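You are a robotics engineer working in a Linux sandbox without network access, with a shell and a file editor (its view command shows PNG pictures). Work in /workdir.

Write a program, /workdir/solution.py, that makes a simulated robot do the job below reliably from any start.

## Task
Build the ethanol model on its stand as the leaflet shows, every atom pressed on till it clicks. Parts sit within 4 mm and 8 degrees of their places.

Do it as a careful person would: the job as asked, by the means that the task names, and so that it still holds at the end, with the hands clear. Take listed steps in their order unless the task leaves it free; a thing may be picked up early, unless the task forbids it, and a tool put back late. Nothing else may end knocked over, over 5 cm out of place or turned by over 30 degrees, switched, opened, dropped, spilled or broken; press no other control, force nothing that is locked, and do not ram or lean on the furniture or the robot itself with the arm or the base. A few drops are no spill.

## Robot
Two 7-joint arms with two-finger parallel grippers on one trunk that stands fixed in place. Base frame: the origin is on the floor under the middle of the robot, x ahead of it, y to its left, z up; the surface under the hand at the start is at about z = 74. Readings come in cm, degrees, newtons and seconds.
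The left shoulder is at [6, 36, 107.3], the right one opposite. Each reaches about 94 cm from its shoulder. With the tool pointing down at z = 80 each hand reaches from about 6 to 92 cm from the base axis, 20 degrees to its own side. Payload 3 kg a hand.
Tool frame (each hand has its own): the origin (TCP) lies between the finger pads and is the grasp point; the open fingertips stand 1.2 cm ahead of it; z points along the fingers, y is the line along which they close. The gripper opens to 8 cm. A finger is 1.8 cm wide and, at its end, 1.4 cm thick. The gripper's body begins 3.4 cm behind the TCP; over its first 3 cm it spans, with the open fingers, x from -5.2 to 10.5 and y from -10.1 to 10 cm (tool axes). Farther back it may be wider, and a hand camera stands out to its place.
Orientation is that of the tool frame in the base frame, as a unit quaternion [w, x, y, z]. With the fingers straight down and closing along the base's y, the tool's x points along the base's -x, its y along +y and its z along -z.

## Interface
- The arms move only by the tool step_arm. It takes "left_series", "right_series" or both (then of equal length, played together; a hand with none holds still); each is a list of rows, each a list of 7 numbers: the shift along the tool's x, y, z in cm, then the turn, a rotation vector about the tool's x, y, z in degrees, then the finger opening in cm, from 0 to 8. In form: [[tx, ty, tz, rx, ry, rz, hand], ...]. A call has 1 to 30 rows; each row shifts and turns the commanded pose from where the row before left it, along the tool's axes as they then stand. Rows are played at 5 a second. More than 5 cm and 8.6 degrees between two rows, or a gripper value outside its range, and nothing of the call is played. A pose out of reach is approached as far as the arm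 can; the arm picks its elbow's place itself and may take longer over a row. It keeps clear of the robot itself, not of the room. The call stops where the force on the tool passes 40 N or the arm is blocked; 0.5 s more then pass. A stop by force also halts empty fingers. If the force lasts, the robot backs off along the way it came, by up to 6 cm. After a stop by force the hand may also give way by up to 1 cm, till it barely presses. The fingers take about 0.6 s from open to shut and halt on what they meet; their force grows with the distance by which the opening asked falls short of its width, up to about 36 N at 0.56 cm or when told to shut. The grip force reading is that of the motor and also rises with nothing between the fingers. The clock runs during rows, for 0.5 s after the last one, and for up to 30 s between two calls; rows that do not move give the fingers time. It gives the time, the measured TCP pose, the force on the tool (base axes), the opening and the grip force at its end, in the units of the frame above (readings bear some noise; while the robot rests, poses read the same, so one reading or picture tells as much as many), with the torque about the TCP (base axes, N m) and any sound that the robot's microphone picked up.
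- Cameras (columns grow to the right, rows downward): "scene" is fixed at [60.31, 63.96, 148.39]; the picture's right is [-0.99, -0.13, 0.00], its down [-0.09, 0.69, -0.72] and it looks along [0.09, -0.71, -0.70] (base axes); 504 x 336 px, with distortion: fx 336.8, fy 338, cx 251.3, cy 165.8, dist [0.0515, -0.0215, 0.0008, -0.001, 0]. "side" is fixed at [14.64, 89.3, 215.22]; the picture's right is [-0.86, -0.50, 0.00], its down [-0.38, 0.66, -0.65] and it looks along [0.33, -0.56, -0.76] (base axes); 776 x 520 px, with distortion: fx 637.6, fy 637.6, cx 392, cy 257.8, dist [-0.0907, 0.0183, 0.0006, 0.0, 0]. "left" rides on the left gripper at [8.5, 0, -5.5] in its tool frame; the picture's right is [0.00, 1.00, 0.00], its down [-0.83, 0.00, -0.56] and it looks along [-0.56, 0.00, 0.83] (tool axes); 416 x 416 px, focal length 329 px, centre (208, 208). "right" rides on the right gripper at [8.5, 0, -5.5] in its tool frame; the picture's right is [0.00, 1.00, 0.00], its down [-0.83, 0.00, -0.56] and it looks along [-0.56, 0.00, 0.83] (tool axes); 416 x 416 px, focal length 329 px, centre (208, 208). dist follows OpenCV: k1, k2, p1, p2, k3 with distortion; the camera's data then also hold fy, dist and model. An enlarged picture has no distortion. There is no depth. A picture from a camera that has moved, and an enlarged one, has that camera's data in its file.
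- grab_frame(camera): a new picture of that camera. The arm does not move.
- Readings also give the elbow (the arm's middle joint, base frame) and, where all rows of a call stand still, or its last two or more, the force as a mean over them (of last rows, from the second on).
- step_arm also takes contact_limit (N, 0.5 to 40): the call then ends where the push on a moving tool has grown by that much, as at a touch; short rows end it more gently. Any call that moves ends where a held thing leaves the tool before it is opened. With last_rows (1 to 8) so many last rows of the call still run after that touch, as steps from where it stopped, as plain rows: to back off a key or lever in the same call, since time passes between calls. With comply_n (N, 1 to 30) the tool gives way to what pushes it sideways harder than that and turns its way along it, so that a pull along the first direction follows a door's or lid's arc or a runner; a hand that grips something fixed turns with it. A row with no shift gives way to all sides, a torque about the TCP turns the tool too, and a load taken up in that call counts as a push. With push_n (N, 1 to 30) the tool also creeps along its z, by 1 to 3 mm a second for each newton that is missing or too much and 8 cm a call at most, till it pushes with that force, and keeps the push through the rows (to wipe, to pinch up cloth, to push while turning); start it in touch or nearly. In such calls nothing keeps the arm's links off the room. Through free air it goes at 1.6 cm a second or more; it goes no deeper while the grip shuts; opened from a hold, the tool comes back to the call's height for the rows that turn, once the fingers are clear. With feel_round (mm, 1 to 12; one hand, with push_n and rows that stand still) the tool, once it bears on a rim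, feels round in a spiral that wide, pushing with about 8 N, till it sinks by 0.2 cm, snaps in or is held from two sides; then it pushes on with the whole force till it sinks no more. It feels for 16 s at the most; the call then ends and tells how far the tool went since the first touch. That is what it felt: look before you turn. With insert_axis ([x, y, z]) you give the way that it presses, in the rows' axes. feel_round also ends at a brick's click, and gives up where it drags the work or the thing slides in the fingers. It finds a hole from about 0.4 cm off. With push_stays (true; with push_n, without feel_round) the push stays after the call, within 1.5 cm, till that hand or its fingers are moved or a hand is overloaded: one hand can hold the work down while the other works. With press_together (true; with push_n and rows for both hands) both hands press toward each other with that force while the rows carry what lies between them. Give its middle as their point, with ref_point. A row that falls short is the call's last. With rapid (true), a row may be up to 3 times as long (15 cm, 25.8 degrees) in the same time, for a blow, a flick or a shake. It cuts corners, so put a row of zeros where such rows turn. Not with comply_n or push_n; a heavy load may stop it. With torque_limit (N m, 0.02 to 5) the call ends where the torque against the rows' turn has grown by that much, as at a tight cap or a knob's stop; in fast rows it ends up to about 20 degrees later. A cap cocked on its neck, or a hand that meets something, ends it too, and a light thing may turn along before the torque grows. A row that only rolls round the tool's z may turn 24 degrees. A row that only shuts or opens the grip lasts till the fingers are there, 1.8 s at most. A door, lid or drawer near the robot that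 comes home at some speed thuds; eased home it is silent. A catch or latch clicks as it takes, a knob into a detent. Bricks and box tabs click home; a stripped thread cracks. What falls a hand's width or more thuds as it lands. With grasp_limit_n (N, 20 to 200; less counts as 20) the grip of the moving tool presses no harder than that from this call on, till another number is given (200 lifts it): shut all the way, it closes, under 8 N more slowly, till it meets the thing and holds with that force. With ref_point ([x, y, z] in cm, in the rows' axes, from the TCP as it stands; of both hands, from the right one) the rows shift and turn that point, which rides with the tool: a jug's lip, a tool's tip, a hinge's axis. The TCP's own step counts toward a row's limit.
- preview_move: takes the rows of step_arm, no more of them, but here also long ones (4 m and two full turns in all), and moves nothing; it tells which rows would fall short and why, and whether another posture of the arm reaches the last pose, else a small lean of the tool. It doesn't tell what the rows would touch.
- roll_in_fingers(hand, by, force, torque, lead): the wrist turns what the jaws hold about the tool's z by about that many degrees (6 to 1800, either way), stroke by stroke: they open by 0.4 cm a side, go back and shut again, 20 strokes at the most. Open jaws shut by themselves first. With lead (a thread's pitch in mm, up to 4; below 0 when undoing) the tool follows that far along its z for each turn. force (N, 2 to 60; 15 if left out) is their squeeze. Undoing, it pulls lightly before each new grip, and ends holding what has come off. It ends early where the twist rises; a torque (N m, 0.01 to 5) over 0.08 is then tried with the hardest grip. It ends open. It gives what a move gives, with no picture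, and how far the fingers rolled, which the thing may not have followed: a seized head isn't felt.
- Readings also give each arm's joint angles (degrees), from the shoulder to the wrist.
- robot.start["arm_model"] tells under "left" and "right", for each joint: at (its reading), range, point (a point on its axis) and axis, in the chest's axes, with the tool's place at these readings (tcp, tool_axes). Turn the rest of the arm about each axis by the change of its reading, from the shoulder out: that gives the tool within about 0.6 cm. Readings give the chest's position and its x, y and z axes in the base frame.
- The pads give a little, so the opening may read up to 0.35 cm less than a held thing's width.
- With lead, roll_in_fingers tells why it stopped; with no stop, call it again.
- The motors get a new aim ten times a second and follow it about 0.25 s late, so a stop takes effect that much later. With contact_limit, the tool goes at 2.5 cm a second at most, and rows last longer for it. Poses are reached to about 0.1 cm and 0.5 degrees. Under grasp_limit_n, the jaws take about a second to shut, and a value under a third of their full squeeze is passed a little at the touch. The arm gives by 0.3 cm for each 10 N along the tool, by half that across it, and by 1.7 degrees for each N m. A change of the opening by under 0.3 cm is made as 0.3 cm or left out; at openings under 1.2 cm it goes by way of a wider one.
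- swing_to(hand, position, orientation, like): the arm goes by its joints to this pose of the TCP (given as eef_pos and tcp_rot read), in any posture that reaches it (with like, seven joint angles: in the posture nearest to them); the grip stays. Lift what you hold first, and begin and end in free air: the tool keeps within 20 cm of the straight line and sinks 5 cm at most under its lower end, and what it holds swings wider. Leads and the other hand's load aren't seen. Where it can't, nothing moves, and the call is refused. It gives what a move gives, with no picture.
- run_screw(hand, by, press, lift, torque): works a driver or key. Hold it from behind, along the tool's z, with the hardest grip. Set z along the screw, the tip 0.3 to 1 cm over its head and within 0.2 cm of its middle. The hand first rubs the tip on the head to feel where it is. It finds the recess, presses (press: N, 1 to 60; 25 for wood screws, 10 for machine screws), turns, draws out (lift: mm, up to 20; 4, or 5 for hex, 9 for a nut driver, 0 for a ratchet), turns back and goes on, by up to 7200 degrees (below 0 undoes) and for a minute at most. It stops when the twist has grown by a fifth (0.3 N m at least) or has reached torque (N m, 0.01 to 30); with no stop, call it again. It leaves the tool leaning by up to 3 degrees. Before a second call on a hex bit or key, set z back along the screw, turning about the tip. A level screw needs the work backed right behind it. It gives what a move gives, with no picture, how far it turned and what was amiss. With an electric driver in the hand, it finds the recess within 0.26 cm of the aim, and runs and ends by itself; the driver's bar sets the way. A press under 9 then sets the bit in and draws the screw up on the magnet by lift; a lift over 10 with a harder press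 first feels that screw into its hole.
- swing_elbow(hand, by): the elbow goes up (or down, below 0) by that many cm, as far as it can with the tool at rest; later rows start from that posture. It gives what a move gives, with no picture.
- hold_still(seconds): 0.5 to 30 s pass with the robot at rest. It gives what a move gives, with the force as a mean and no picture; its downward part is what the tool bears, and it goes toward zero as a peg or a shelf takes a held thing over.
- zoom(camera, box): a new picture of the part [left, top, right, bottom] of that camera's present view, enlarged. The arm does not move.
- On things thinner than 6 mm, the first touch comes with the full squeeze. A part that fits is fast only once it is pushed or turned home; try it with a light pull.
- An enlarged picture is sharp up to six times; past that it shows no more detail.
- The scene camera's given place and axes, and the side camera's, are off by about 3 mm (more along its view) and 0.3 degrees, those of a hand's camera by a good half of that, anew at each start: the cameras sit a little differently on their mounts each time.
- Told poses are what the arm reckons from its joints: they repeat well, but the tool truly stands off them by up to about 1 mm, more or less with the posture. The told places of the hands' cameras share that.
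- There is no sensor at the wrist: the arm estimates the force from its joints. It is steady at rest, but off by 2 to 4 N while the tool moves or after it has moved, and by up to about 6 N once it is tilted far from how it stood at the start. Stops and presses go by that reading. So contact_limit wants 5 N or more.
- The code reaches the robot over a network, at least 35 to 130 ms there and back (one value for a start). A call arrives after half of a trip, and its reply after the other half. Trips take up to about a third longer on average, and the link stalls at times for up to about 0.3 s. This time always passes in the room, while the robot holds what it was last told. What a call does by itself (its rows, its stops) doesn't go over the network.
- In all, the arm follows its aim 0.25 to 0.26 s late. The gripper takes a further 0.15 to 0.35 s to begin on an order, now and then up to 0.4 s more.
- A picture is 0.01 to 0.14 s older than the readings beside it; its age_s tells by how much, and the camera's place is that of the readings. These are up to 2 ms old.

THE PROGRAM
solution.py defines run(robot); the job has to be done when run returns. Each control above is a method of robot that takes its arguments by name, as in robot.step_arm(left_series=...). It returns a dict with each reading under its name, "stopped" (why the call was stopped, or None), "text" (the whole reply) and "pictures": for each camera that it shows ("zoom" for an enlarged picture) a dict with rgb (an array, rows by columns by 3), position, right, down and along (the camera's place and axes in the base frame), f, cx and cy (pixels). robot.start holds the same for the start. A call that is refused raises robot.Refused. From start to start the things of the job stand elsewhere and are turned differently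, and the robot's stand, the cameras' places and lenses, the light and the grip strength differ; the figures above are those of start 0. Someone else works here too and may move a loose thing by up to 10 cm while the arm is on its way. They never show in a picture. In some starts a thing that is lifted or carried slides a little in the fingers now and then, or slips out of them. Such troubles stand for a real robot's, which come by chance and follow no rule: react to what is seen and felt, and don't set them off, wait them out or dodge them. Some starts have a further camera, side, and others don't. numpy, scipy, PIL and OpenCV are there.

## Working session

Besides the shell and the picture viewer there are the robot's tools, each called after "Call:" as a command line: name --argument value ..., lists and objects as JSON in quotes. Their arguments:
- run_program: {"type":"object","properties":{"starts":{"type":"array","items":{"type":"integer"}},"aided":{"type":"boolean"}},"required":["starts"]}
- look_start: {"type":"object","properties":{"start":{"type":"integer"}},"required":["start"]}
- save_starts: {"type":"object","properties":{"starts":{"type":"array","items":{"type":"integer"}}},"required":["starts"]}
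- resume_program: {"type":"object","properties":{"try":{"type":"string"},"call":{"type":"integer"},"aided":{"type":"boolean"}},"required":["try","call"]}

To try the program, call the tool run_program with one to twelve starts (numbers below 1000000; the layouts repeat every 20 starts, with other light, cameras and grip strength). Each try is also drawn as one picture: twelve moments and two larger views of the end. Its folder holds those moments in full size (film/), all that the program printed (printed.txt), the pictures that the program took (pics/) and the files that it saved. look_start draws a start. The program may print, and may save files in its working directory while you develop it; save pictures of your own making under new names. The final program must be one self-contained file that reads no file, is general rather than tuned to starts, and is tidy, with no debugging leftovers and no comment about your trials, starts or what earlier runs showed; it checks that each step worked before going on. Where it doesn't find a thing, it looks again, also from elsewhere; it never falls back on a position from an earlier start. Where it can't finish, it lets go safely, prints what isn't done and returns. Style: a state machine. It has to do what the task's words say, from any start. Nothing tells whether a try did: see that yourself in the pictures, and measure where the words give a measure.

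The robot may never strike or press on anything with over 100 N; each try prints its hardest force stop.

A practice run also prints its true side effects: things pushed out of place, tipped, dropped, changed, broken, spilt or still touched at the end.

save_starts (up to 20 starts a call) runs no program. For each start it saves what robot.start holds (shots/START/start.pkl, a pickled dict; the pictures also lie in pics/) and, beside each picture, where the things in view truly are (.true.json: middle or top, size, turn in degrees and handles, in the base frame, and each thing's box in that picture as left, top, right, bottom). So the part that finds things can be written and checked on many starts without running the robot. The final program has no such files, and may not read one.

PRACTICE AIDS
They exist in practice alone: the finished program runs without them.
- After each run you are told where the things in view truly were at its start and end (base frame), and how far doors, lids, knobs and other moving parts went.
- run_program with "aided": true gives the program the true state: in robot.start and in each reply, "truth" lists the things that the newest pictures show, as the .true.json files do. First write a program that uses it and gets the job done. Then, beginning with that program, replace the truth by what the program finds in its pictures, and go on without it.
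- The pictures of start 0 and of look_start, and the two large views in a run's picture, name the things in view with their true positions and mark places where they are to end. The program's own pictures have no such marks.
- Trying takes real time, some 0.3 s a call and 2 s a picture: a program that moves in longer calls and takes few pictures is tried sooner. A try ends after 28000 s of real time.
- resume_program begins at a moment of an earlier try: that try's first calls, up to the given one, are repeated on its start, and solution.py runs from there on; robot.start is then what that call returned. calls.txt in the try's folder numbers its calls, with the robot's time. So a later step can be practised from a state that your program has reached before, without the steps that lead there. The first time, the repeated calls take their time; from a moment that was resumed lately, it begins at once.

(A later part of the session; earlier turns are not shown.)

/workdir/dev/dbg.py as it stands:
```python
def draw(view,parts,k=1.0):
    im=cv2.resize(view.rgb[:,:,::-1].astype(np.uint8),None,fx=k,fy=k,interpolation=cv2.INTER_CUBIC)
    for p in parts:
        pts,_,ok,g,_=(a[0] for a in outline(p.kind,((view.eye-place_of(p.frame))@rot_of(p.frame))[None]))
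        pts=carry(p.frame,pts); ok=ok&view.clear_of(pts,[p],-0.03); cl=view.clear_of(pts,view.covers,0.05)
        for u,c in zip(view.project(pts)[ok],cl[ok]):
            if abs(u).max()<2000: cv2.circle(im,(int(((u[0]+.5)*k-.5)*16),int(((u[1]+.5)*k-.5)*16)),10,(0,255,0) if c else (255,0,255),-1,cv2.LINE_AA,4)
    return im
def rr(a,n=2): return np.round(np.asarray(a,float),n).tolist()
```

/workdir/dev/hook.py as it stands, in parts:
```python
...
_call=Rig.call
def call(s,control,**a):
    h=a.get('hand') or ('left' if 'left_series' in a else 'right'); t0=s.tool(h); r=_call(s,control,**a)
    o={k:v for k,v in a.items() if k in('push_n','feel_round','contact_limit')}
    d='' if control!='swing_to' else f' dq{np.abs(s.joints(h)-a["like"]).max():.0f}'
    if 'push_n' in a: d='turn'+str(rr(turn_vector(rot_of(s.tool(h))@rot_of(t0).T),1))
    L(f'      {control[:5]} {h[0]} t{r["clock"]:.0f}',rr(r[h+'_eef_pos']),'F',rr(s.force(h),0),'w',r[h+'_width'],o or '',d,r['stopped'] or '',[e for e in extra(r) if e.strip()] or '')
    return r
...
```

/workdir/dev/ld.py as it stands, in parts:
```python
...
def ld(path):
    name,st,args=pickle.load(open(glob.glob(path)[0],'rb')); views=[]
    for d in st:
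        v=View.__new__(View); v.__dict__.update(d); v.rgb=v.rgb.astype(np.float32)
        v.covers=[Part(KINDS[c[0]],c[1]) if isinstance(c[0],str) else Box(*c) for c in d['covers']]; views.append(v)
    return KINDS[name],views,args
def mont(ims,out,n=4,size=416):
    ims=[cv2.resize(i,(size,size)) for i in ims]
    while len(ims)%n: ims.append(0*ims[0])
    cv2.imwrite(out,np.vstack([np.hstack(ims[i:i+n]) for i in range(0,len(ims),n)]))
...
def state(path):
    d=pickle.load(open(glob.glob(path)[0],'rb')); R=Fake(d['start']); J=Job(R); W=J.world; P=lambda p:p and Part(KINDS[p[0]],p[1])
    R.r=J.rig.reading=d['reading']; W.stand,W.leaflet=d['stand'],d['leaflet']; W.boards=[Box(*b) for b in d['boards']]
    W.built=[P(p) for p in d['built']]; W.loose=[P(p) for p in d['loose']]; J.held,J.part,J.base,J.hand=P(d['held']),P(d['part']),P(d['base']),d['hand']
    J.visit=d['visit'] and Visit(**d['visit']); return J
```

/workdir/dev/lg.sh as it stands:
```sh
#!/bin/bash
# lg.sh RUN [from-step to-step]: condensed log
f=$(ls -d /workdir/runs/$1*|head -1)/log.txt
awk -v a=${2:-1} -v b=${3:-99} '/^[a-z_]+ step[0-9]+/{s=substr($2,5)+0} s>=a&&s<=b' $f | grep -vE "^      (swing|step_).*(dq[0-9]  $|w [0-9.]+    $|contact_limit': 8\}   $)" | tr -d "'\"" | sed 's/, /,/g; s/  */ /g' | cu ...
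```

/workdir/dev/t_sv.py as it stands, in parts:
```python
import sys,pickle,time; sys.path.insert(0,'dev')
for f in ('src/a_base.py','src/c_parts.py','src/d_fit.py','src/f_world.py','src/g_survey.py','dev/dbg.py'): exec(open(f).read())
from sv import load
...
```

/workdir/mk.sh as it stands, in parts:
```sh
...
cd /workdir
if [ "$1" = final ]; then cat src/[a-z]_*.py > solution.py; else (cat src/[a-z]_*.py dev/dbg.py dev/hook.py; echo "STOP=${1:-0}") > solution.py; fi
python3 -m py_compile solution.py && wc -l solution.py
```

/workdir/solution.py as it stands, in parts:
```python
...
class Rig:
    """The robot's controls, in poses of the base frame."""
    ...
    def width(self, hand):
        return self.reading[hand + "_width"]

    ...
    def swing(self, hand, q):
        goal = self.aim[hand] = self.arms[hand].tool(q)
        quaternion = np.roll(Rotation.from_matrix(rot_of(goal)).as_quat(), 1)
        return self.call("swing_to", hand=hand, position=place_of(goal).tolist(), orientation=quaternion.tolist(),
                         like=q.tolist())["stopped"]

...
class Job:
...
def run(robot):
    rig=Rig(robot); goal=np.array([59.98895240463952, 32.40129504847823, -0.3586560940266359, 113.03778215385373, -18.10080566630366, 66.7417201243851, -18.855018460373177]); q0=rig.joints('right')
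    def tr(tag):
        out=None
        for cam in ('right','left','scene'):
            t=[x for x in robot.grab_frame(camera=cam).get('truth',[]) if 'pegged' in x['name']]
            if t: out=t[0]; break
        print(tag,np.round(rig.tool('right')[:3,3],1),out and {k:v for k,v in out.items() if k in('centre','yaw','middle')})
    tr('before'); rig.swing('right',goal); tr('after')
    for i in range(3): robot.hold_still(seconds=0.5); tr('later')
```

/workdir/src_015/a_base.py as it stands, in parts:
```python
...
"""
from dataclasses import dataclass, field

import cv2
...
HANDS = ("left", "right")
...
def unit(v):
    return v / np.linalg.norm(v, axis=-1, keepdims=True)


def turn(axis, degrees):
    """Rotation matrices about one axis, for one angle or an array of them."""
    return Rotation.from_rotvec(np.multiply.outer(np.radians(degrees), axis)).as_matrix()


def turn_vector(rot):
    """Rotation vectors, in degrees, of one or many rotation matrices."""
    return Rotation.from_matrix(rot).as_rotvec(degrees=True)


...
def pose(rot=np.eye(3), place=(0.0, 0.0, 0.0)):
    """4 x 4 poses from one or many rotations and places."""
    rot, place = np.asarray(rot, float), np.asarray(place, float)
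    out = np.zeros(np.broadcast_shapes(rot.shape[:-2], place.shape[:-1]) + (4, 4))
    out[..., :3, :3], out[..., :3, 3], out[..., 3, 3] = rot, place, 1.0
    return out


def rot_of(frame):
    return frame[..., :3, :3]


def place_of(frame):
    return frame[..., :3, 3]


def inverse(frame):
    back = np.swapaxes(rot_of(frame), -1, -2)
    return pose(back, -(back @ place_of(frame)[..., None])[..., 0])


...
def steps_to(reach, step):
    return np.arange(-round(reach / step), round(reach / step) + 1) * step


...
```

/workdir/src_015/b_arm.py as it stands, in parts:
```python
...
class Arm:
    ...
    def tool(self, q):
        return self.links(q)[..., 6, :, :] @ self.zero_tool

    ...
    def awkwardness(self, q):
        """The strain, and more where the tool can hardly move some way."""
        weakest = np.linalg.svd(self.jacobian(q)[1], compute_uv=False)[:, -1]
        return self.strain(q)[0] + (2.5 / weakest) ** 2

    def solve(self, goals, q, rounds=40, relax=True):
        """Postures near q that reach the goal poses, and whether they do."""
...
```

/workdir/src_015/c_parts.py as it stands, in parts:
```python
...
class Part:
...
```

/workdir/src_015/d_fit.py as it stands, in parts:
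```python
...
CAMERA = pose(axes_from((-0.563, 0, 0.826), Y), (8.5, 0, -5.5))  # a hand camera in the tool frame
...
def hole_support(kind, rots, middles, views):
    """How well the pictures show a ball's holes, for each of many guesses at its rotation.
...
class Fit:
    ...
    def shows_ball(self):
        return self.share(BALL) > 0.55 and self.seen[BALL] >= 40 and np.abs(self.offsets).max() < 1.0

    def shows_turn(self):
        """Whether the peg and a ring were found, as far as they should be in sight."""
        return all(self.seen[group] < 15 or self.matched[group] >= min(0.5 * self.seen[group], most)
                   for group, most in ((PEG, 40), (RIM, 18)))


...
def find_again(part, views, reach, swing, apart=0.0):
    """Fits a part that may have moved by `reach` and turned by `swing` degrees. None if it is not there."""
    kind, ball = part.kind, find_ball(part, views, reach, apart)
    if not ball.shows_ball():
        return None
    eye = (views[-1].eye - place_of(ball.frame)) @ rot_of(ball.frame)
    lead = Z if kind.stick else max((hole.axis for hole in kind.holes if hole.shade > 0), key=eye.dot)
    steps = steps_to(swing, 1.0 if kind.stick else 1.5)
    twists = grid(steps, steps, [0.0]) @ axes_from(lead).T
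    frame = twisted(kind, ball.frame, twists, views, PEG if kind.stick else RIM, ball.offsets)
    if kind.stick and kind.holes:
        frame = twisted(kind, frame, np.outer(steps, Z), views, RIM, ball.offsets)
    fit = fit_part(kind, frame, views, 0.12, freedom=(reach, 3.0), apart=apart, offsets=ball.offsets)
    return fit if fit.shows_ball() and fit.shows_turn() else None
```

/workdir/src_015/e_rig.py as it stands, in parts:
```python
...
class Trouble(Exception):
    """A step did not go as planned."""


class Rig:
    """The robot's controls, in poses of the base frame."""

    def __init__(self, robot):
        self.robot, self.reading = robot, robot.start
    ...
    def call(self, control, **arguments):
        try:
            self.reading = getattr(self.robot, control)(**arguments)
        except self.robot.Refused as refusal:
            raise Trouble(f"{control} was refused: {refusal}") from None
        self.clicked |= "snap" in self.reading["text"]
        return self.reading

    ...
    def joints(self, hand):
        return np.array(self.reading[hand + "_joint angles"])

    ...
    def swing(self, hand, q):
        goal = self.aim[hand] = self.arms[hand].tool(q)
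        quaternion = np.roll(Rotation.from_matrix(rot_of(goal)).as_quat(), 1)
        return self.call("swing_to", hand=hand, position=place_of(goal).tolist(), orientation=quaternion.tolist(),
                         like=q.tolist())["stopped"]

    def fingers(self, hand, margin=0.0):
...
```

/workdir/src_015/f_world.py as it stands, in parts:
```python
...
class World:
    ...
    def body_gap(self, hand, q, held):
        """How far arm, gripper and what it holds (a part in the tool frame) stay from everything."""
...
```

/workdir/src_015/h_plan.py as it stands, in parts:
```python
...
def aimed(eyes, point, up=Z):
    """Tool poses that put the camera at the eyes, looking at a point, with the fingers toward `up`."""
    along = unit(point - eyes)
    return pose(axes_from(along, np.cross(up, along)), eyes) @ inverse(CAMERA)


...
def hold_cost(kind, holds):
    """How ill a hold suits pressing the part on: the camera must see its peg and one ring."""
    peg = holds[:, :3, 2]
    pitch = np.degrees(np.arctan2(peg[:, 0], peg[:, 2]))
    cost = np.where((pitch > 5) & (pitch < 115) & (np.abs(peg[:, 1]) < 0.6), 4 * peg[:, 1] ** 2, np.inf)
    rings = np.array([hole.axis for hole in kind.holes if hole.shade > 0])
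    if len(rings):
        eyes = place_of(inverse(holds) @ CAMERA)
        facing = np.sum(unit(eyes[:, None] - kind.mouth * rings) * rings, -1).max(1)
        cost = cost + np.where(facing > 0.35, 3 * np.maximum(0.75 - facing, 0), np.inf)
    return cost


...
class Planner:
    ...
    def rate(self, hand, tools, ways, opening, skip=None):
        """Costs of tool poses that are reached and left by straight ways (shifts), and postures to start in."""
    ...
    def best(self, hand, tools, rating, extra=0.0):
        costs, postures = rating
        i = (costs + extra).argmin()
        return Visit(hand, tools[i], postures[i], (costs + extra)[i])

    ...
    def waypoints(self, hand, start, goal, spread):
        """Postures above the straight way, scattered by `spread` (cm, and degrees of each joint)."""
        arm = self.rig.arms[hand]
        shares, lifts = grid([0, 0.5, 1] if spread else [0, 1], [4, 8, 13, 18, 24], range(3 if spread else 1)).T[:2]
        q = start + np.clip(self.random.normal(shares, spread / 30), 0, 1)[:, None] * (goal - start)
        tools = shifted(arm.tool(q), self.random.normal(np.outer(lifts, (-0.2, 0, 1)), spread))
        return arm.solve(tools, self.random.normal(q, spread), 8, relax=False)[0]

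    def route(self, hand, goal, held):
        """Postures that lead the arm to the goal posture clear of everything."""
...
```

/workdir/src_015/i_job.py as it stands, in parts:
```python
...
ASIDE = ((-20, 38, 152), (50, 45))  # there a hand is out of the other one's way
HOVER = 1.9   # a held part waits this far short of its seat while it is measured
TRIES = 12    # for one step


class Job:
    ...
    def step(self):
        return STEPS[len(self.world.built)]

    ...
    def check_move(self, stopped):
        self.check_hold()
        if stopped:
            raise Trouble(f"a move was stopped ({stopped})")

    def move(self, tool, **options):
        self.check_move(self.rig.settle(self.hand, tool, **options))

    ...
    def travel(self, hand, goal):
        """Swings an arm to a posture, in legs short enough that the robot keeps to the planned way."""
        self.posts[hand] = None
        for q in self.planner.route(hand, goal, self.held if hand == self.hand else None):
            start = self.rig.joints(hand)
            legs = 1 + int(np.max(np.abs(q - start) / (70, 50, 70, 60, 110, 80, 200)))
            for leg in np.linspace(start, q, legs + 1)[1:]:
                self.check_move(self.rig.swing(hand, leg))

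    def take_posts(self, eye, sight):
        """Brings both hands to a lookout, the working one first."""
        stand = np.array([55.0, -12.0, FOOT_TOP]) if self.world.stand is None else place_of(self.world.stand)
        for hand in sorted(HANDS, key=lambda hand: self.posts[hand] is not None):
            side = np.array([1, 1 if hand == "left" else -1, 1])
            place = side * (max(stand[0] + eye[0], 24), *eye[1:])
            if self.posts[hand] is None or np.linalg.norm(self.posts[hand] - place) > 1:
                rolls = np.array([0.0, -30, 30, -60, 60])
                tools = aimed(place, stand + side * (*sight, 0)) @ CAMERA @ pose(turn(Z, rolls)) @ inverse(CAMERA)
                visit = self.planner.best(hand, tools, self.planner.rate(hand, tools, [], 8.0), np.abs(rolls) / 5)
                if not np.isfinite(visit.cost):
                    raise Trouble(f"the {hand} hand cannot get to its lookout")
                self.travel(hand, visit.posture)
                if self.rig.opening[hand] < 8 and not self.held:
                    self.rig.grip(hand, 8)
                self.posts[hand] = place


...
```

```bash
cd /workdir && cat > /tmp/c.py <<'E'
exec(open('/workdir/dev/ld.py').read())
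J=state('/workdir/runs/015_start26/f048_state.pkl'); W=J.world; A=J.rig.arms['right']; goal=J.visit.posture
print(rr(J.rig.joints('right'),0),rr(goal,0), [(p.kind.name,rr(place_of(p.frame),1)) for p in W.loose])
print(rr(J.visit.tool,2))
J.posts=dict.fromkeys(HANDS); R=J.rig.robot
# posture aside
stand=place_of(W.stand); side=np.array([1,-1,1]); eye,sight=ASIDE; place=side*(max(stand[0]+eye[0],24),*eye[1:])
rolls=np.array([0.0,-30,30,-60,60]); tools=aimed(place,stand+side*(*sight,0))@CAMERA@pose(turn(Z,rolls))@inverse(CAMERA)
v=J.planner.best('right',tools,J.planner.rate('right',tools,[],8.0),np.abs(rolls)/5); print(rr(v.posture,0),rr(place_of(v.tool),1))
q=np.linspace(v.posture,goal,41)[20::2]; T=A.tool(q)
for a,t,g in zip(q,T,W.body_gap('right',q,None)): print(rr(a,0),rr(place_of(t),1),rr(t[:3,2]),rr(g,1))
E
python3 /tmp/c.py; ls runs/016_start26/film | tr '\n' ' '
```

```text
[59.0, 32.0, 1.0, 113.0, -19.0, 67.0, -18.0] [60.0, 32.0, -0.0, 113.0, -18.0, 67.0, -19.0] [('oxygen', [46.4, -35.9, 76.8]), ('hydrogen', [46.8, 22.1, 76.5]), ('hydrogen', [57.0, 18.0, 76.6]), ('hydrogen', [55.7, 24.1, 76.5]), ('pegged carbon', [35.2, 0.9, 76.1])]
[[0.01, -1.0, -0.0, 35.21], [-0.82, -0.01, -0.57, 1.12], [0.57, 0.01, -0.82, 76.38], [0.0, 0.0, 0.0, 1.0]]
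[-10.0, -28.0, 2.0, 85.0, -0.0, 114.0, 7.0] [38.0, -40.5, 147.9]
[25.0, 2.0, 1.0, 99.0, -9.0, 90.0, -6.0] [55.6, -16.0, 117.4] [-0.11, -0.23, -0.97] 17.5
[28.0, 5.0, 1.0, 100.0, -10.0, 88.0, -7.0] [55.1, -12.9, 113.7] [-0.12, -0.26, -0.96] 18.3
[32.0, 8.0, 0.0, 102.0, -11.0, 86.0, -9.0] [54.2, -10.0, 110.0] [-0.12, -0.3, -0.95] 18.9
[35.0, 11.0, 0.0, 103.0, -12.0, 83.0, -10.0] [52.9, -7.1, 106.2] [-0.12, -0.34, -0.93] 19.6
[39.0, 14.0, 0.0, 105.0, -13.0, 81.0, -11.0] [51.2, -4.6, 102.5] [-0.12, -0.38, -0.92] 20.4
[42.0, 17.0, 0.0, 106.0, -14.0, 79.0, -12.0] [49.2, -2.2, 98.7] [-0.11, -0.41, -0.91] 20.6
[46.0, 20.0, 0.0, 107.0, -15.0, 76.0, -14.0] [46.9, -0.2, 95.0] [-0.09, -0.45, -0.89] 17.9
[49.0, 23.0, -0.0, 109.0, -15.0, 74.0, -15.0] [44.2, 1.5, 91.4] [-0.08, -0.48, -0.87] 8.4
[53.0, 26.0, -0.0, 110.0, -16.0, 71.0, -16.0] [41.4, 2.8, 87.8] [-0.05, -0.51, -0.86] 8.5
[56.0, 29.0, -0.0, 112.0, -17.0, 69.0, -18.0] [38.4, 3.8, 84.3] [-0.03, -0.54, -0.84] 5.3
[60.0, 32.0, -0.0, 113.0, -18.0, 67.0, -19.0] [35.2, 4.3, 80.9] [-0.0, -0.57, -0.82] 3.3
00_0s.png 01_17s.png 02_52s.png 03_69s.png 04_88s.png 05_109s.png 06_140s.png 07_165s.png 08_198s.png 09_236s.png 10_292s.png 11_330s.png 
```

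```bash
cd /workdir && python3 - <<'E'
s=open('solution.py').read()
s=s.replace("    tr('before'); rig.swing('right',goal); tr('after')\n","    for k in (.4,.6,.75,.9,1): rig.swing('right',q0+k*(goal-q0)); tr(k)\n").replace("range(3): robot.hold","range(1): robot.hold")
open('solution.py','w').write(s)
E
```

```text
(no output)
```

Call:
resume_program --try "015_start26" --call 201 --aided true

```text
start 26: the program ran to its end; ended at 332 s after 12 calls; force stops 0; side effects: none; picture: runs/017_start26/film.png
truly, at the start (base frame, cm): plain carbon atom middle [38.3, -33.9, 78.0], turned -72.0 degrees; pegged carbon atom middle [60.1, -22.5, 75.6], turned -133.0 degrees; oxygen atom middle [47.8, -35.3, 77.0], turned -72.0 degrees; hydrogen atom middle [48.1, 22.2, 76.4], turned -78.0 degrees; hydrogen atom middle [49.4, 16.2, 76.4], turned -78.0 degrees; hydrogen atom middle [50.7, 10.1, 76.4], turned -78.0 degrees; hydrogen atom middle [57.1, 24.2, 76.4], turned -78.0 degrees; hydrogen atom middle [58.4, 18.1, 76.4], turned -78.0 degrees; hydrogen atom middle [59.7, 12.1, 76.4], turned -78.0 degrees; lab balance side door middle [78.5, 39.9, 109.2], slid to 0.0 (shut 0.0, open 10.8); lab balance tare button middle [66.6, 44.0, 96.1], slid to -0.0 (shut 0.0, open 0.2); 20 g calibration weight middle [53.0, 45.0, 91.6], turned -90.0 degrees; lab balance middle [76.0, 50.0, 105.5], turned -90.0 degrees; weight tray middle [53.0, 47.0, 90.7], turned -90.0 degrees; hydrogen atom board middle [54.0, 17.2, 75.2], turned -78.0 degrees; large atom board middle [44.8, -36.3, 75.5], turned -72.0 degrees
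truly, at the end (base frame, cm): plain carbon atom middle [49.0, -12.9, 86.0], turned -90.0 degrees; pegged carbon atom middle [40.6, -12.1, 75.6], turned -23.0 degrees; oxygen atom middle [47.9, -35.3, 77.0], turned -72.0 degrees; hydrogen atom middle [48.1, 22.1, 76.4], turned -77.0 degrees; hydrogen atom middle [45.8, -14.7, 84.8], turned -57.0 degrees; hydrogen atom middle [52.2, -14.7, 84.8], turned 63.0 degrees; hydrogen atom middle [57.1, 24.1, 76.4], turned -77.0 degrees; hydrogen atom middle [58.4, 18.0, 76.4], turned -77.0 degrees; hydrogen atom middle [49.0, -9.2, 84.8], turned 172.0 degrees; hydrogen atom board middle [54.0, 17.1, 75.2], turned -77.0 degrees; large atom board middle [44.8, -36.3, 75.5], turned -72.0 degrees
truly, parts that move: lab balance side door slides from 0 (shut) to 108 (open) mm: 0 at the start, 0 to 0 on the way, 0 at the end; lab balance tare button slides from 0 (shut) to 2 (open) mm: -0 at the start, -0 to -0 on the way, -0 at the end
0.4 [ 51.1  -4.4 102.6] {'centre': [35.1, -0.6, 75.6], 'yaw': -155.0}
0.6 [46.8 -0.1 95.1] {'centre': [35.1, -0.6, 75.6], 'yaw': -155.0}
0.75 [42.8  2.2 89.6] {'centre': [35.1, -0.6, 75.6], 'yaw': -155.0}
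0.9 [38.4  3.8 84.3] {'centre': [34.1, -5.8, 77.7], 'yaw': 5.0}
1 [35.3  4.2 80.8] {'centre': [39.8, -10.8, 75.6], 'yaw': 86.0}
later [35.3  4.2 80.8] {'centre': [40.6, -12.1, 75.6], 'yaw': -23.0}
```

```bash
cd /workdir; awk '$2>96 && $2<148' runs/015_start20/calls.txt | tr '\n' ';' | sed 's/ s / /g'; python3 - <<'E'
exec(open('/workdir/dev/ld.py').read())
for f in ('20/f023','20/f029','28/f045'):
    J=state(f'/workdir/runs/015_start{f}_state.pkl'); print(f,rr(J.visit.posture,1),rr(J.rig.arms['right'].tool(J.visit.posture)[:3],2))
src=''.join(open(f).read() for f in sorted(glob.glob('src/[a-z]_*.py')))
open('solution.py','w').write(src+f'''
def run(robot):
    rig=Rig(robot); A=rig.arms['right']
    def go(q,d=0):
        q=np.array(q,float); q0=rig.joints('right')
        try: rig.swing('right',q); print(' '*d,'ok',np.round(q).tolist(),np.round(rig.joints('right')-q).tolist())
        except Trouble as e:
            print(' '*d,'refused',np.round(q).tolist())
            if d<3: go((q+q0)/2,d+1); go(q,d+1)
    if rig.width('right')>3.5: go([11,-13,-1,147,47,63,-142]); go([12,-7,0,147,50,59,-147])
    else: go([6,59,3,44,41,82,10]); go([5,65,5,58,51,66,14])
''')
E
```

```text
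74 97.7 step_arm;75 97.7 zoom;76 99.6 swing_to;77 104.3 swing_to;78 104.3 zoom;79 107.2 step_arm;80 109.8 step_arm;81 111.2 step_arm;82 112.5 step_arm;83 114.3 swing_to;84 116.0 swing_to;85 117.4 step_arm;86 119.7 swing_to;87 119.8 grab_frame;88 119.8 grab_frame;89 121.2 zoom;90 121.2 zoom;91 124.1 swing_to;92 125.7 swing_to;93 127.3 swing_to;94 132.7 step_arm;95 134.9 swing_to;96 135.0 zoom;97 137.8 step_arm;98 137.8 zoom;99 140.1 step_arm;100 141.4 step_arm;101 143.2 step_arm;102 143.3 zoom;103 146.8 swing_to;20/f023 [3.0, 74.4, 5.7, 44.3, 56.8, 78.8, 1.3] [[-0.91, 0.38, -0.15, 80.89], [0.07, 0.5, 0.86, -12.09], [0.41, 0.77, -0.48, 83.38]]
20/f029 [5.2, 64.7, 5.3, 58.4, 51.0, 66.1, 14.1] [[-0.82, 0.56, -0.07, 80.83], [0.32, 0.56, 0.76, -12.11], [0.47, 0.61, -0.64, 83.47]]
28/f045 [11.7, -6.8, -0.5, 146.5, 49.6, 58.8, -146.6] [[0.48, -0.85, -0.21, 44.17], [-0.6, -0.5, 0.62, -18.23], [-0.64, -0.17, -0.75, 96.28]]
```

Call:
resume_program --try "015_start28" --call 178

```text
start 28: the program ran to its end; ended at 282 s after 4 calls; force stops 0; side effects: et carbon is still touched; picture: runs/018_start28/film.png
truly, at the start (base frame, cm): plain carbon atom middle [34.0, -35.0, 78.0], turned -103.0 degrees; pegged carbon atom middle [56.7, -31.6, 75.6], turned -37.0 degrees; oxygen atom middle [41.4, -41.1, 77.0], turned -103.0 degrees; hydrogen atom middle [39.0, 14.6, 76.4], turned -57.0 degrees; hydrogen atom middle [42.4, 9.4, 76.4], turned -57.0 degrees; hydrogen atom middle [45.7, 4.2, 76.4], turned -57.0 degrees; hydrogen atom middle [46.8, 19.6, 76.4], turned -57.0 degrees; hydrogen atom middle [50.1, 14.4, 76.4], turned -57.0 degrees; hydrogen atom middle [53.4, 9.1, 76.4], turned -57.0 degrees; large atom board middle [38.3, -40.4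, 75.5], turned -103.0 degrees; leaflet middle [74.9, -9.8, 87.3], turned -93.0 degrees; hydrogen atom board middle [46.3, 11.9, 75.2], turned -57.0 degrees; 20 g calibration weight middle [48.0, 40.0, 91.6], turned -90.0 degrees
truly, at the end (base frame, cm): plain carbon atom middle [44.0, -17.9, 86.0], turned -91.0 degrees; pegged carbon atom middle [43.6, -17.5, 93.9], turned -85.0 degrees; oxygen atom middle [41.4, -41.1, 77.0], turned -103.0 degrees; hydrogen atom middle [39.0, 14.6, 76.4], turned -57.0 degrees; hydrogen atom middle [44.0, -14.3, 84.8], turned 173.0 degrees; hydrogen atom middle [47.1, -19.8, 84.8], turned 67.0 degrees; hydrogen atom middle [46.8, 19.6, 76.4], turned -57.0 degrees; hydrogen atom middle [50.1, 14.4, 76.4], turned -57.0 degrees; hydrogen atom middle [40.8, -19.7, 84.8], turned -60.0 degrees; large atom board middle [38.3, -40.4, 75.5], turned -103.0 degrees; leaflet middle [74.9, -9.8, 87.3], turned -93.0 degrees; hydrogen atom board middle [46.3, 11.9, 75.2], turned -57.0 degrees
truly, parts that move: lab balance tare button slides from 0 (shut) to 2 (open) mm: -0 at the start, -0 to -0 on the way, -0 at the end; lab balance side door slides from 0 (shut) to 108 (open) mm: 0 at the start, 0 to 0 on the way, 0 at the end
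 refused [11.0, -13.0, -1.0, 147.0, 47.0, 63.0, -142.0]
  ok [7.0, 3.0, 0.0, 143.0, 78.0, 41.0, -49.0] [-5.0, 0.0, 5.0, 0.0, -0.0, -0.0, 0.0]
  ok [11.0, -13.0, -1.0, 147.0, 47.0, 63.0, -142.0] [-2.0, 0.0, 2.0, -0.0, 0.0, 0.0, 0.0]
 ok [12.0, -7.0, 0.0, 147.0, 50.0, 59.0, -147.0] [-2.0, 0.0, 2.0, -0.0, 0.0, 0.0, -0.0]
```

Call:
resume_program --try "015_start20" --call 103

```text
start 20: the program ran to its end; ended at 149 s after 2 calls; force stops 0; side effects: et hydrogen is still touched; picture: runs/019_start20/film.png
truly, at the start (base frame, cm): plain carbon atom middle [74.6, -28.4, 78.0], turned -125.0 degrees; pegged carbon atom middle [83.0, -14.0, 75.6], turned -19.0 degrees; oxygen atom middle [79.2, -36.8, 77.0], turned -125.0 degrees; hydrogen atom middle [72.4, 30.1, 76.4], turned -115.0 degrees; hydrogen atom middle [69.8, 24.5, 76.4], turned -115.0 degrees; hydrogen atom middle [67.1, 18.9, 76.4], turned -115.0 degrees; hydrogen atom middle [80.7, 26.2, 76.4], turned -115.0 degrees; hydrogen atom middle [78.1, 20.6, 76.4], turned -115.0 degrees; hydrogen atom middle [75.5, 15.0, 76.4], turned -115.0 degrees; safety spectacles middle [60.3, 55.9, 92.4], turned -100.0 degrees; large atom board middle [76.6, -35.0, 75.5], turned -125.0 degrees; 20 g calibration weight middle [78.0, 50.0, 91.6], turned -90.0 degrees; hydrogen atom board middle [74.0, 22.5, 75.2], turned -115.0 degrees; weight tray middle [78.0, 52.0, 90.7], turned -90.0 degrees; 50 g calibration weight middle [78.0, 53.2, 92.0], turned -90.0 degrees
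truly, at the end (base frame, cm): plain carbon atom middle [74.0, -7.9, 86.0], turned -89.0 degrees; pegged carbon atom middle [83.0, -14.0, 75.6], turned -19.0 degrees; oxygen atom middle [79.2, -37.0, 77.0], turned -125.0 degrees; hydrogen atom middle [72.4, 30.1, 76.4], turned -115.0 degrees; hydrogen atom middle [69.8, 24.5, 76.4], turned -115.0 degrees; hydrogen atom middle [79.7, -11.7, 83.7], turned 41.0 degrees; hydrogen atom middle [80.7, 26.2, 76.4], turned -115.0 degrees; hydrogen atom middle [78.1, 20.6, 76.4], turned -115.0 degrees; hydrogen atom middle [75.5, 15.0, 76.4], turned -115.0 degrees; leaflet middle [106.1, -9.6, 87.3], turned -92.0 degrees; large atom board middle [76.6, -35.1, 75.5], turned -125.0 degrees; hydrogen atom board middle [74.0, 22.5, 75.2], turned -115.0 degrees
truly, parts that move: lab balance tare button slides from 0 (shut) to 2 (open) mm: -0 at the start, -0 to -0 on the way, -0 at the end
 ok [6.0, 59.0, 3.0, 44.0, 41.0, 82.0, 10.0] [0.0, 0.0, -0.0, -0.0, -0.0, 0.0, 0.0]
 ok [5.0, 65.0, 5.0, 58.0, 51.0, 66.0, 14.0] [-1.0, -0.0, 1.0, 0.0, -1.0, -0.0, 0.0]
```

```bash
cd /workdir && cat > /tmp/c.py <<'E'
exec(open('/workdir/dev/ld.py').read())
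ims=[]
for f in ('26/f040','26/f041','26/f044'):
    kind,views,(frame,a,k)=ld(f'/workdir/runs/015_start{f}_again.pkl')
    _f=fit_part; last=[]
    def fit_part(*a,_f=_f,**k): r=_f(*a,**k); last.append(r); return r
    r=find_again(Part(kind,frame),views,*a,**k); fit_part=_f
    v=views[-1]; fr=last[-1].frame
    eye=unit((v.eye-place_of(fr))@rot_of(fr)); print(f,last[-1].matched,last[-1].seen,[rr(unit((v.eye-place_of(fr))@rot_of(fr)-kind.mouth*h.axis)@h.axis) for h in kind.holes],rr(hole_support(kind,rot_of(fr)@turn(Z,steps_to(6,1.5)),[place_of(fr)],views),1),rr(turn_vector(rot_of(frame).T@rot_of(fr)),1))
    v.rgb=255*(v.rgb/255)**.5; im=draw(v,[Part(kind,fr)],3); ims.append(im[-480:,-620:-140])
mont(ims,'/tmp/m.png',3,480)
E
python3 /tmp/c.py
```

```text
26/f040 [86. 62.  9.] [96. 63. 30.] [0.46, -0.85, -0.47] [-2.2, -2.2, -2.2, -1.4, 0.8, 0.1, -1.1, -1.1, -1.3] [-1.0, -3.6, -3.8]
26/f041 [80. 60.  9.] [95. 63. 30.] [0.39, -0.87, -0.43] [-0.5, 3.3, 4.1, 5.9, 5.8, 5.1, 2.6, 1.7, 0.8] [-0.3, -1.2, 0.6]
26/f044 [90. 62.  9.] [96. 63. 30.] [0.44, -0.85, -0.47] [-0.6, -0.6, 0.4, 1.1, 2.3, 0.9, 3.2, 3.9, 0.6] [-0.7, -2.3, -3.2]
```

View /tmp/m.png

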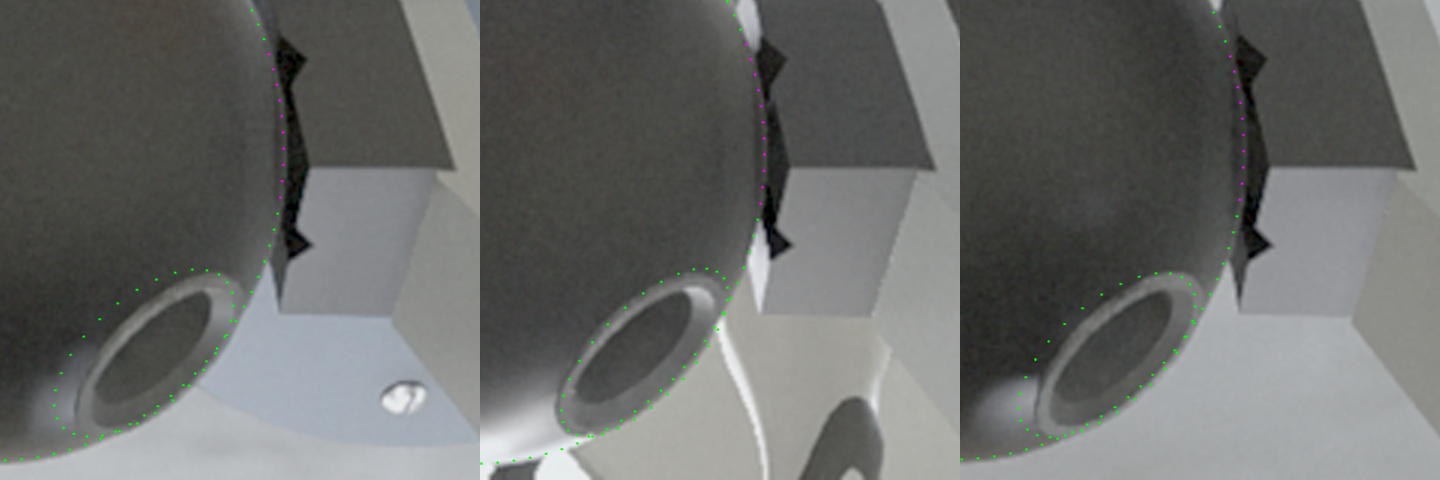

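```bash
cd /workdir && python3 - <<'E'
p='src/d_fit.py'; s=open(p).read()
s=s.replace('''    fit = fit_part(kind, frame, views, 0.12, freedom=(reach, 3.0), apart=apart, offsets=ball.offsets)
    return fit if fit.shows_ball() and fit.shows_turn() else None
''','''    fits = [fit_part(kind, start, views, 0.12, freedom=(reach, 3.0), apart=apart, offsets=ball.offsets)
            for start in (frame, ball.frame)]
    fits = [fit for fit in fits if fit.shows_ball() and fit.shows_turn()]
    return max(fits, key=lambda fit: fit.matched.sum(), default=None)
''')
open(p,'w').write(s)
p='src/h_plan.py'; s=open(p).read()
s=s.replace('''        cost = cost + np.where(facing > 0.35, 3 * np.maximum(0.75 - facing, 0), np.inf)
''','''        cost = cost + np.where(facing > 0.45, np.interp(facing, (0.45, 0.58, 0.75), (5, 0.5, 0)), np.inf)
''')
s=s.replace('''        return arm.solve(tools, self.random.normal(q, spread), 8, relax=False)[0]
''','''        q = arm.solve(tools, self.random.normal(q, spread), 8, relax=False)[0]
        return q[arm.awkwardness(q) < 5]
''')
open(p,'w').write(s)
p='src/e_rig.py'; s=open(p).read()
s=s.replace('''    """A step did not go as planned."""

''','''    """A step did not go as planned."""


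class Refusal(Trouble):
    """The robot would not do what it was asked, and did not move."""

''').replace('raise Trouble(f"{control} was refused','raise Refusal(f"{control} was refused')
s=s.replace('''        goal = self.aim[hand] = self.arms[hand].tool(q)
        quaternion = np.roll(Rotation.from_matrix(rot_of(goal)).as_quat(), 1)
        return self.call("swing_to", hand=hand, position=place_of(goal).tolist(), orientation=quaternion.tolist(),
                         like=q.tolist())["stopped"]
''','''        goal = self.arms[hand].tool(q)
        quaternion = np.roll(Rotation.from_matrix(rot_of(goal)).as_quat(), 1)
        self.call("swing_to", hand=hand, position=place_of(goal).tolist(), orientation=quaternion.tolist(), like=q.tolist())
        self.aim[hand] = goal
        return self.reading["stopped"]
''')
open(p,'w').write(s)
p='src/i_job.py'; s=open(p).read()
a=s.index("        for q in self.planner.route(hand, goal"); b=s.index("    def take_posts")
s=s[:a]+'''        for shortening in (1, 2, 4):
            with suppress(Refusal):
                for q in self.planner.route(hand, goal, self.held if hand == self.hand else None):
                    start = self.rig.joints(hand)
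                    legs = 1 + int(shortening * np.max(np.abs(q - start) / LONGEST_LEG))
                    for leg in np.linspace(start, q, legs + 1)[1:]:
                        self.check_move(self.rig.swing(hand, leg))
                return
        raise Trouble(f"the {hand} arm would not go the planned way")

'''+s[b:]
s=s.replace("TRIES = 12    # for one step\n","TRIES = 12    # for one step\nLONGEST_LEG = (70, 50, 70, 60, 110, 80, 160)  # for each joint, in one swing\n")
open(p,'w').write(s)
p='src/a_base.py'; s=open(p).read()
s=s.replace("from dataclasses import dataclass, field\n","from contextlib import suppress\nfrom dataclasses import dataclass\n")
open(p,'w').write(s)
p='dev/hook.py'; s=open(p).read()
s=s.replace("t0=s.tool(h); r=_call(s,control,**a)\n","t0=s.tool(h)\n    try: r=_call(s,control,**a)\n    except Refusal: L('      REFUSED',control,rr(s.joints(h),0),rr(a.get('like',0),0)); raise\n")
open(p,'w').write(s)
E
grep -n "field(" src/*.py; cat > dev/slips.py <<'E'
# in-hand changes between consecutive sightings, and press forces
import sys,re,glob,numpy as np
for f in sorted(sum((glob.glob(f'/workdir/runs/{a}*/log.txt') for a in sys.argv[1:]),[])):
    L=open(f).read().split('\n'); st=''; out=[]; push=[]
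    for i,l in enumerate(L):
        m=re.match(r'([a-z_]+) step(\d+)',l)
        if m: st=m.group(1)[:2]+m.group(2)
        if 'again#' in l and L[i+1].strip().startswith('held'):
            n=re.search(r'#(\d+)',l).group(1)
            if 'None' in l: out.append(f'{st}#{n}:None'); continue
            v=eval(l[l.index('('):l.index(')')+1]); d=np.linalg.norm(v[2]); t=np.linalg.norm(v[4])
            if d>.17 or t>2.5: out.append(f'{st}#{n}:{d:.2f}/{t:.0f}')
        if 'snap' in l: m=re.search(r"push_n': (\d+)",l); push.append(m.group(1) if m else '-')
        if 'feel_round' in l: out.append(st+':feel')
        if 'REFUSED' in l: out.append(st+':refused')
        if 'thud' in l: out.append(st+':thud')
        if 'TROUBLE' in l: out.append(st+':['+l.split('TROUBLE ')[1][:45]+']')
    print(f.split('/')[-2],'snap',','.join(push),' '.join(out))
E
python3 dev/slips.py 014 015; python3 dev/t_again.py 015_start37 52 53
```

```text
014_start0 snap  fe1:[the plain carbon is no longer where it was] fe1:[the plain carbon is no longer where it was] fe1:[the plain carbon is no longer where it was] fe1:[the plain carbon is no longer where it was] fe1:[the plain carbon is no longer where it was] fe1:[the plain carbon is no longer where it was] fe1:[the plain carbon is no longer where it was] fe1:[the plain carbon is no longer where it was] fe1:[the plain carbon is no longer where it was] fe1:[the plain carbon is no longer where it was] fe1:[the plain carbon is no longer where it was] fe1:[the plain carbon is no longer where it was]
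014_start1 snap 14,14,14,20,14,20,20,20,20 ch1:[no free way was found for the right arm] br2#34:0.11/3 fe3#39:0.07/4 pr3:feel br5#57:0.16/3
014_start17 snap 20,20,20,20,20,20,14,20 fe2#21:0.06/4 fe3#27:0.06/4 fe4#33:0.17/4 br8#69:0.07/4 pr8#72:0.05/4 ch9:[no grip on the hydrogen was found] ch9:[no grip on the hydrogen was found] ch9:[no grip on the hydrogen was found] ch9:[no grip on the hydrogen was found] ch9:[no grip on the hydrogen was found] ch9:[no grip on the hydrogen was found] ch9:[no grip on the hydrogen was found] ch9:[no grip on the hydrogen was found] ch9:[no grip on the hydrogen was found] ch9:[no grip on the hydrogen was found] ch9:[no grip on the hydrogen was found] ch9:[no grip on the hydrogen was found]
014_start3 snap 20,20,20,14,20 br4#35:0.14/3 la6:[no free way was found for the right arm] la6:[no free way was found for the right arm] la6:[no free way was found for the right arm] la6:[no free way was found for the right arm] la6:[no free way was found for the right arm] la6:[no free way was found for the right arm] la6:[no free way was found for the right arm] la6:[no free way was found for the right arm] la6:[no free way was found for the right arm] la6:[no free way was found for the right arm] la6:[no free way was found for the right arm] la6:[no free way was found for the right arm] la6:[no free way was found for the right arm]
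015_start20 snap 20,14,20,20,20,20,20,14,20 br2:[swing_to was refused: it found no way there; ] fe2#28:0.05/5 br2:[swing_to was refused: it found no way there; ] fe2#34:0.16/6 br2#35:0.17/2 pr3:feel fe4#49:0.07/4 fe7#78:0.06/5 br8#85:0.05/3 pr8:feel fe9#93:0.23/1 la9#94:0.03/24 fe9#98:0.08/6
015_start23 snap 20,20,14,20,20,20,20,20,20 fe3#28:0.22/1 pr3:feel la6#52:0.20/3 fe7#63:0.06/4 fe8#72:0.06/4
015_start26 snap 20,20,14,20,20,20,20,20,20 fe2#19:0.17/3 fe3#25:0.17/1 fe4#32:0.07/4 fe5#40:None br5#41:None al5#42:None al5:[the pegged carbon was not made out in the fin] la5#44:None fe5:[the pegged carbon is no longer where it was]
015_start28 snap 20,20,14,20,20,20,20,14,20 br5:[swing_to was refused: it found no way there; ] la5#46:0.06/6 br6#66:0.09/3 fe7#71:0.09/3 br7#72:0.18/4 br8#78:0.15/4 br9#84:0.02/6
015_start34 snap 20,14,14,20,25,20,20,20,8 fe2#20:0.18/2 al3#31:0.06/4 pr3:feel fe4#37:0.19/1 br4#38:0.14/3 br5#51:0.25/3 fe6#57:0.31/1 la6#58:None br6#64:0.12/3 fe7#69:0.10/4 br7#70:0.09/5 fe8#75:0.09/3
015_start37 snap 20,14,20,14,20,20,20,20,20 fe2#19:0.08/5 fe3#25:0.10/5 fe6#45:None la6#46:0.15/7 al6#53:None al6:[the oxygen was not made out in the fingers] fe6#60:0.06/3 fe7#66:0.13/4 fe9#78:0.15/6
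52 oxy (0.8, 28) [-0.05, -0.06, 0.33] turn [0.1, -0.1, 0.1] [75, 56, 30] [76, 64, 30] 0.5s
53 oxy (0.8, 28) [-0.02, -0.03, 0.37] turn [0.1, -0.1, 0.1] [70, 52, 30] [75, 64, 30] 0.5s
```

```bash
cd /workdir && for r in 20 23 34; do echo == $r; W=150 dev/lg.sh 015_start$r 3 3 | sed -n '/^bring/,/^release/p' | grep -v "^ held"; done | cut -c1-150
```

```text
== 20
bring step3 t245 real441
 again#41 hyd ([73.88,-0.09,83.14],d,[-0.05,0.0,-0.05],turn,[-0.1,-0.6,-0.0]) [73,64,0]/[76,64,0]
 visit 1.0 [26.0,49.0,-0.0,86.0,49.0,30.0,77.0]
align step3 t253 real455
 again#42 hyd ([73.95,-1.22,83.62],d,[-0.0,-0.02,-0.03],turn,[0.0,-0.2,-0.0]) [73,62,0]/[76,64,0]
 base#43 [73.96,-7.75,85.92] d [-0.01,0.17,-0.09] turn [0.0,-0.0,-0.0] [83,0,3]/[88,0,28]
 seat [73.91,-2.75,84.57] in [0.0,-0.94,0.33]
press step3 t256 real462
 step_ l t259 [73.93,-1.83,84.3] F [3.0,3.0,2.0] w 2.64 {contact_limit: 8} stopped in row 10 (left hand): the force on the tool changed by as much as 
 step_ l t261 [73.98,-1.84,84.28] F [2.0,9.0,0.0] w 2.64 {push_n: 8} turn[0.0,0.0,0.0] 
 again#44 hyd ([73.97,-0.2,83.28],d,[-0.02,0.0,0.01],turn,[-0.1,0.4,-0.0]) [74,61,0]/[77,64,0]
align step3 t263 real476
 again#45 hyd ([73.89,-1.08,83.53],d,[0.0,-0.01,-0.02],turn,[0.1,-0.2,-0.0]) [74,61,0]/[77,64,0]
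 base#46 [73.96,-7.75,85.9] d [0.01,0.0,-0.02] turn [0.0,-0.0,-0.0] [80,0,2]/[84,0,21]
 seat [73.94,-2.74,84.57] in [0.0,-0.94,0.33]
press step3 t266 real483
 step_ l t268 [73.92,-1.83,84.26] F [4.0,3.0,0.0] w 2.64 {contact_limit: 8} stopped in row 10 (left hand): the force on the tool changed by as much as
 step_ l t270 [73.93,-1.84,84.25] F [4.0,9.0,-1.0] w 2.64 {push_n: 8} turn[0.0,0.0,0.0] 
 step_ l t274 [73.88,-2.56,84.45] F [4.0,4.0,-0.0] w 2.64 {push_n: 14,feel_round: 4} turn[1.2,0.8,0.6] stopped in row 6 (left hand): it sank and bears
 step_ l t276 [73.9,-2.67,84.47] F [1.0,19.0,-4.0] w 2.64 {push_n: 20} turn[0.5,0.1,0.3] [heard: snap]
release step3 t276 real503
== 23
bring step3 t149 real282
 again#29 hyd ([44.08,-0.11,83.18],d,[0.1,-0.01,-0.01],turn,[-0.1,-0.5,0.0]) [68,63,0]/[72,64,0]
 visit 0.8 [43.0,32.0,1.0,108.0,-1.0,69.0,-42.0]
align step3 t152 real288
 again#30 hyd ([43.92,-1.23,83.69],d,[-0.03,0.02,0.01],turn,[0.0,0.0,0.0]) [62,62,0]/[71,64,0]
 base#31 [44.0,-7.94,86.08] d [0.02,0.03,0.14] turn [-0.0,-0.0,-0.0] [83,0,1]/[90,0,30]
 seat [44.14,-3.02,84.79] in [0.0,-0.94,0.33]
press step3 t155 real295
 step_ r t157 [44.14,-2.06,84.54] F [-1.0,1.0,-0.0] w 2.62 {contact_limit: 8} stopped in row 8 (right hand): the force on the tool changed by as much 
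 step_ r t159 [44.12,-2.06,84.56] F [0.0,8.0,-2.0] w 2.62 {push_n: 8} turn[0.1,-0.1,0.1] 
 again#32 hyd ([43.95,-0.32,83.45],d,[-0.02,0.05,0.01],turn,[-0.0,-0.0,0.0]) [70,62,0]/[73,64,0]
align step3 t161 real304
 again#33 hyd ([44.0,-1.37,83.68],d,[0.04,-0.07,-0.06],turn,[0.0,0.1,0.0]) [67,63,0]/[73,64,0]
 base#34 [44.0,-7.94,86.08] d [0.0,0.0,-0.01] turn [-0.0,-0.0,-0.0] [91,0,1]/[94,0,30]
 seat [44.12,-3.0,84.83] in [0.0,-0.94,0.33]
press step3 t164 real310
 step_ r t166 [44.08,-2.12,84.47] F [-2.0,1.0,-1.0] w 2.62 {contact_limit: 8} stopped in row 8 (right hand): the force on the tool changed by as much 
 step_ r t168 [44.07,-2.1,84.5] F [-1.0,6.0,-5.0] w 2.62 {push_n: 8} turn[0.2,-0.1,-0.0] 
 step_ r t171 [44.13,-2.94,84.69] F [-1.0,2.0,-1.0] w 2.62 {push_n: 14,feel_round: 4} turn[0.2,-0.1,-0.1] stopped in row 6 (right hand): it sank and b
release step3 t171 real319
== 34
bring step3 t149 real277
 again#27 hyd ([43.9,-9.87,83.16],d,[-0.08,0.05,-0.02],turn,[-0.1,-0.0,0.0]) [75,60,0]/[75,64,0]
 visit 0.8 [33.0,28.0,1.0,116.0,1.0,73.0,-52.0]
align step3 t153 real283
 again#28 hyd ([43.93,-11.09,83.62],d,[0.02,0.03,0.02],turn,[0.1,0.1,0.0]) [75,63,0]/[75,64,0]
 base#29 [44.03,-17.89,86.01] d [0.1,-0.1,0.05] turn [0.0,-0.0,0.0] [73,0,5]/[75,0,20]
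 seat [44.23,-12.95,84.72] in [0.0,-0.94,0.33]
press step3 t156 real290
 step_ r t158 [44.2,-12.06,84.37] F [-1.0,0.0,-1.0] w 2.64 {contact_limit: 8} stopped in row 8 (right hand): the force on the tool changed by as much 
 step_ r t160 [44.2,-12.06,84.39] F [-2.0,6.0,-4.0] w 2.64 {push_n: 8} turn[0.2,-0.1,-0.0] 
 again#30 hyd ([43.95,-10.41,83.34],d,[0.02,-0.04,-0.0],turn,[-0.0,-0.5,0.0]) [75,63,0]/[77,64,0]
align step3 t162 real299
 again#31 hyd ([43.99,-11.18,83.66],d,[-0.01,0.06,0.01],turn,[2.3,-3.4,-0.0]) [72,63,0]/[75,64,0]
 base#32 [44.04,-17.9,86.03] d [0.01,-0.01,0.02] turn [-0.0,-0.0,-0.0] [77,0,10]/[79,0,24]
 again#33 hyd ([44.06,-11.21,83.63],d,[0.02,0.03,-0.02],turn,[0.3,-0.2,-0.0]) [74,63,0]/[76,64,0]
 base#34 [44.06,-17.89,86.02] d [0.02,0.01,-0.01] turn [-0.0,-0.0,-0.0] [78,0,7]/[80,0,22]
 seat [44.23,-12.97,84.74] in [0.0,-0.94,0.33]
press step3 t167 real309
 step_ r t169 [44.22,-12.02,84.46] F [-3.0,2.0,-1.0] w 2.64 {contact_limit: 8} stopped in row 8 (right hand): the force on the tool changed by as much
 step_ r t170 [44.21,-12.02,84.47] F [-1.0,8.0,-3.0] w 2.64 {push_n: 8} turn[0.1,-0.0,0.1] 
 step_ r t175 [44.17,-12.93,84.57] F [-1.0,2.0,0.0] w 2.64 {push_n: 14,feel_round: 4} turn[1.2,-0.4,-0.7] stopped in row 6 (right hand): it sank and b
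release step3 t175 real322
```

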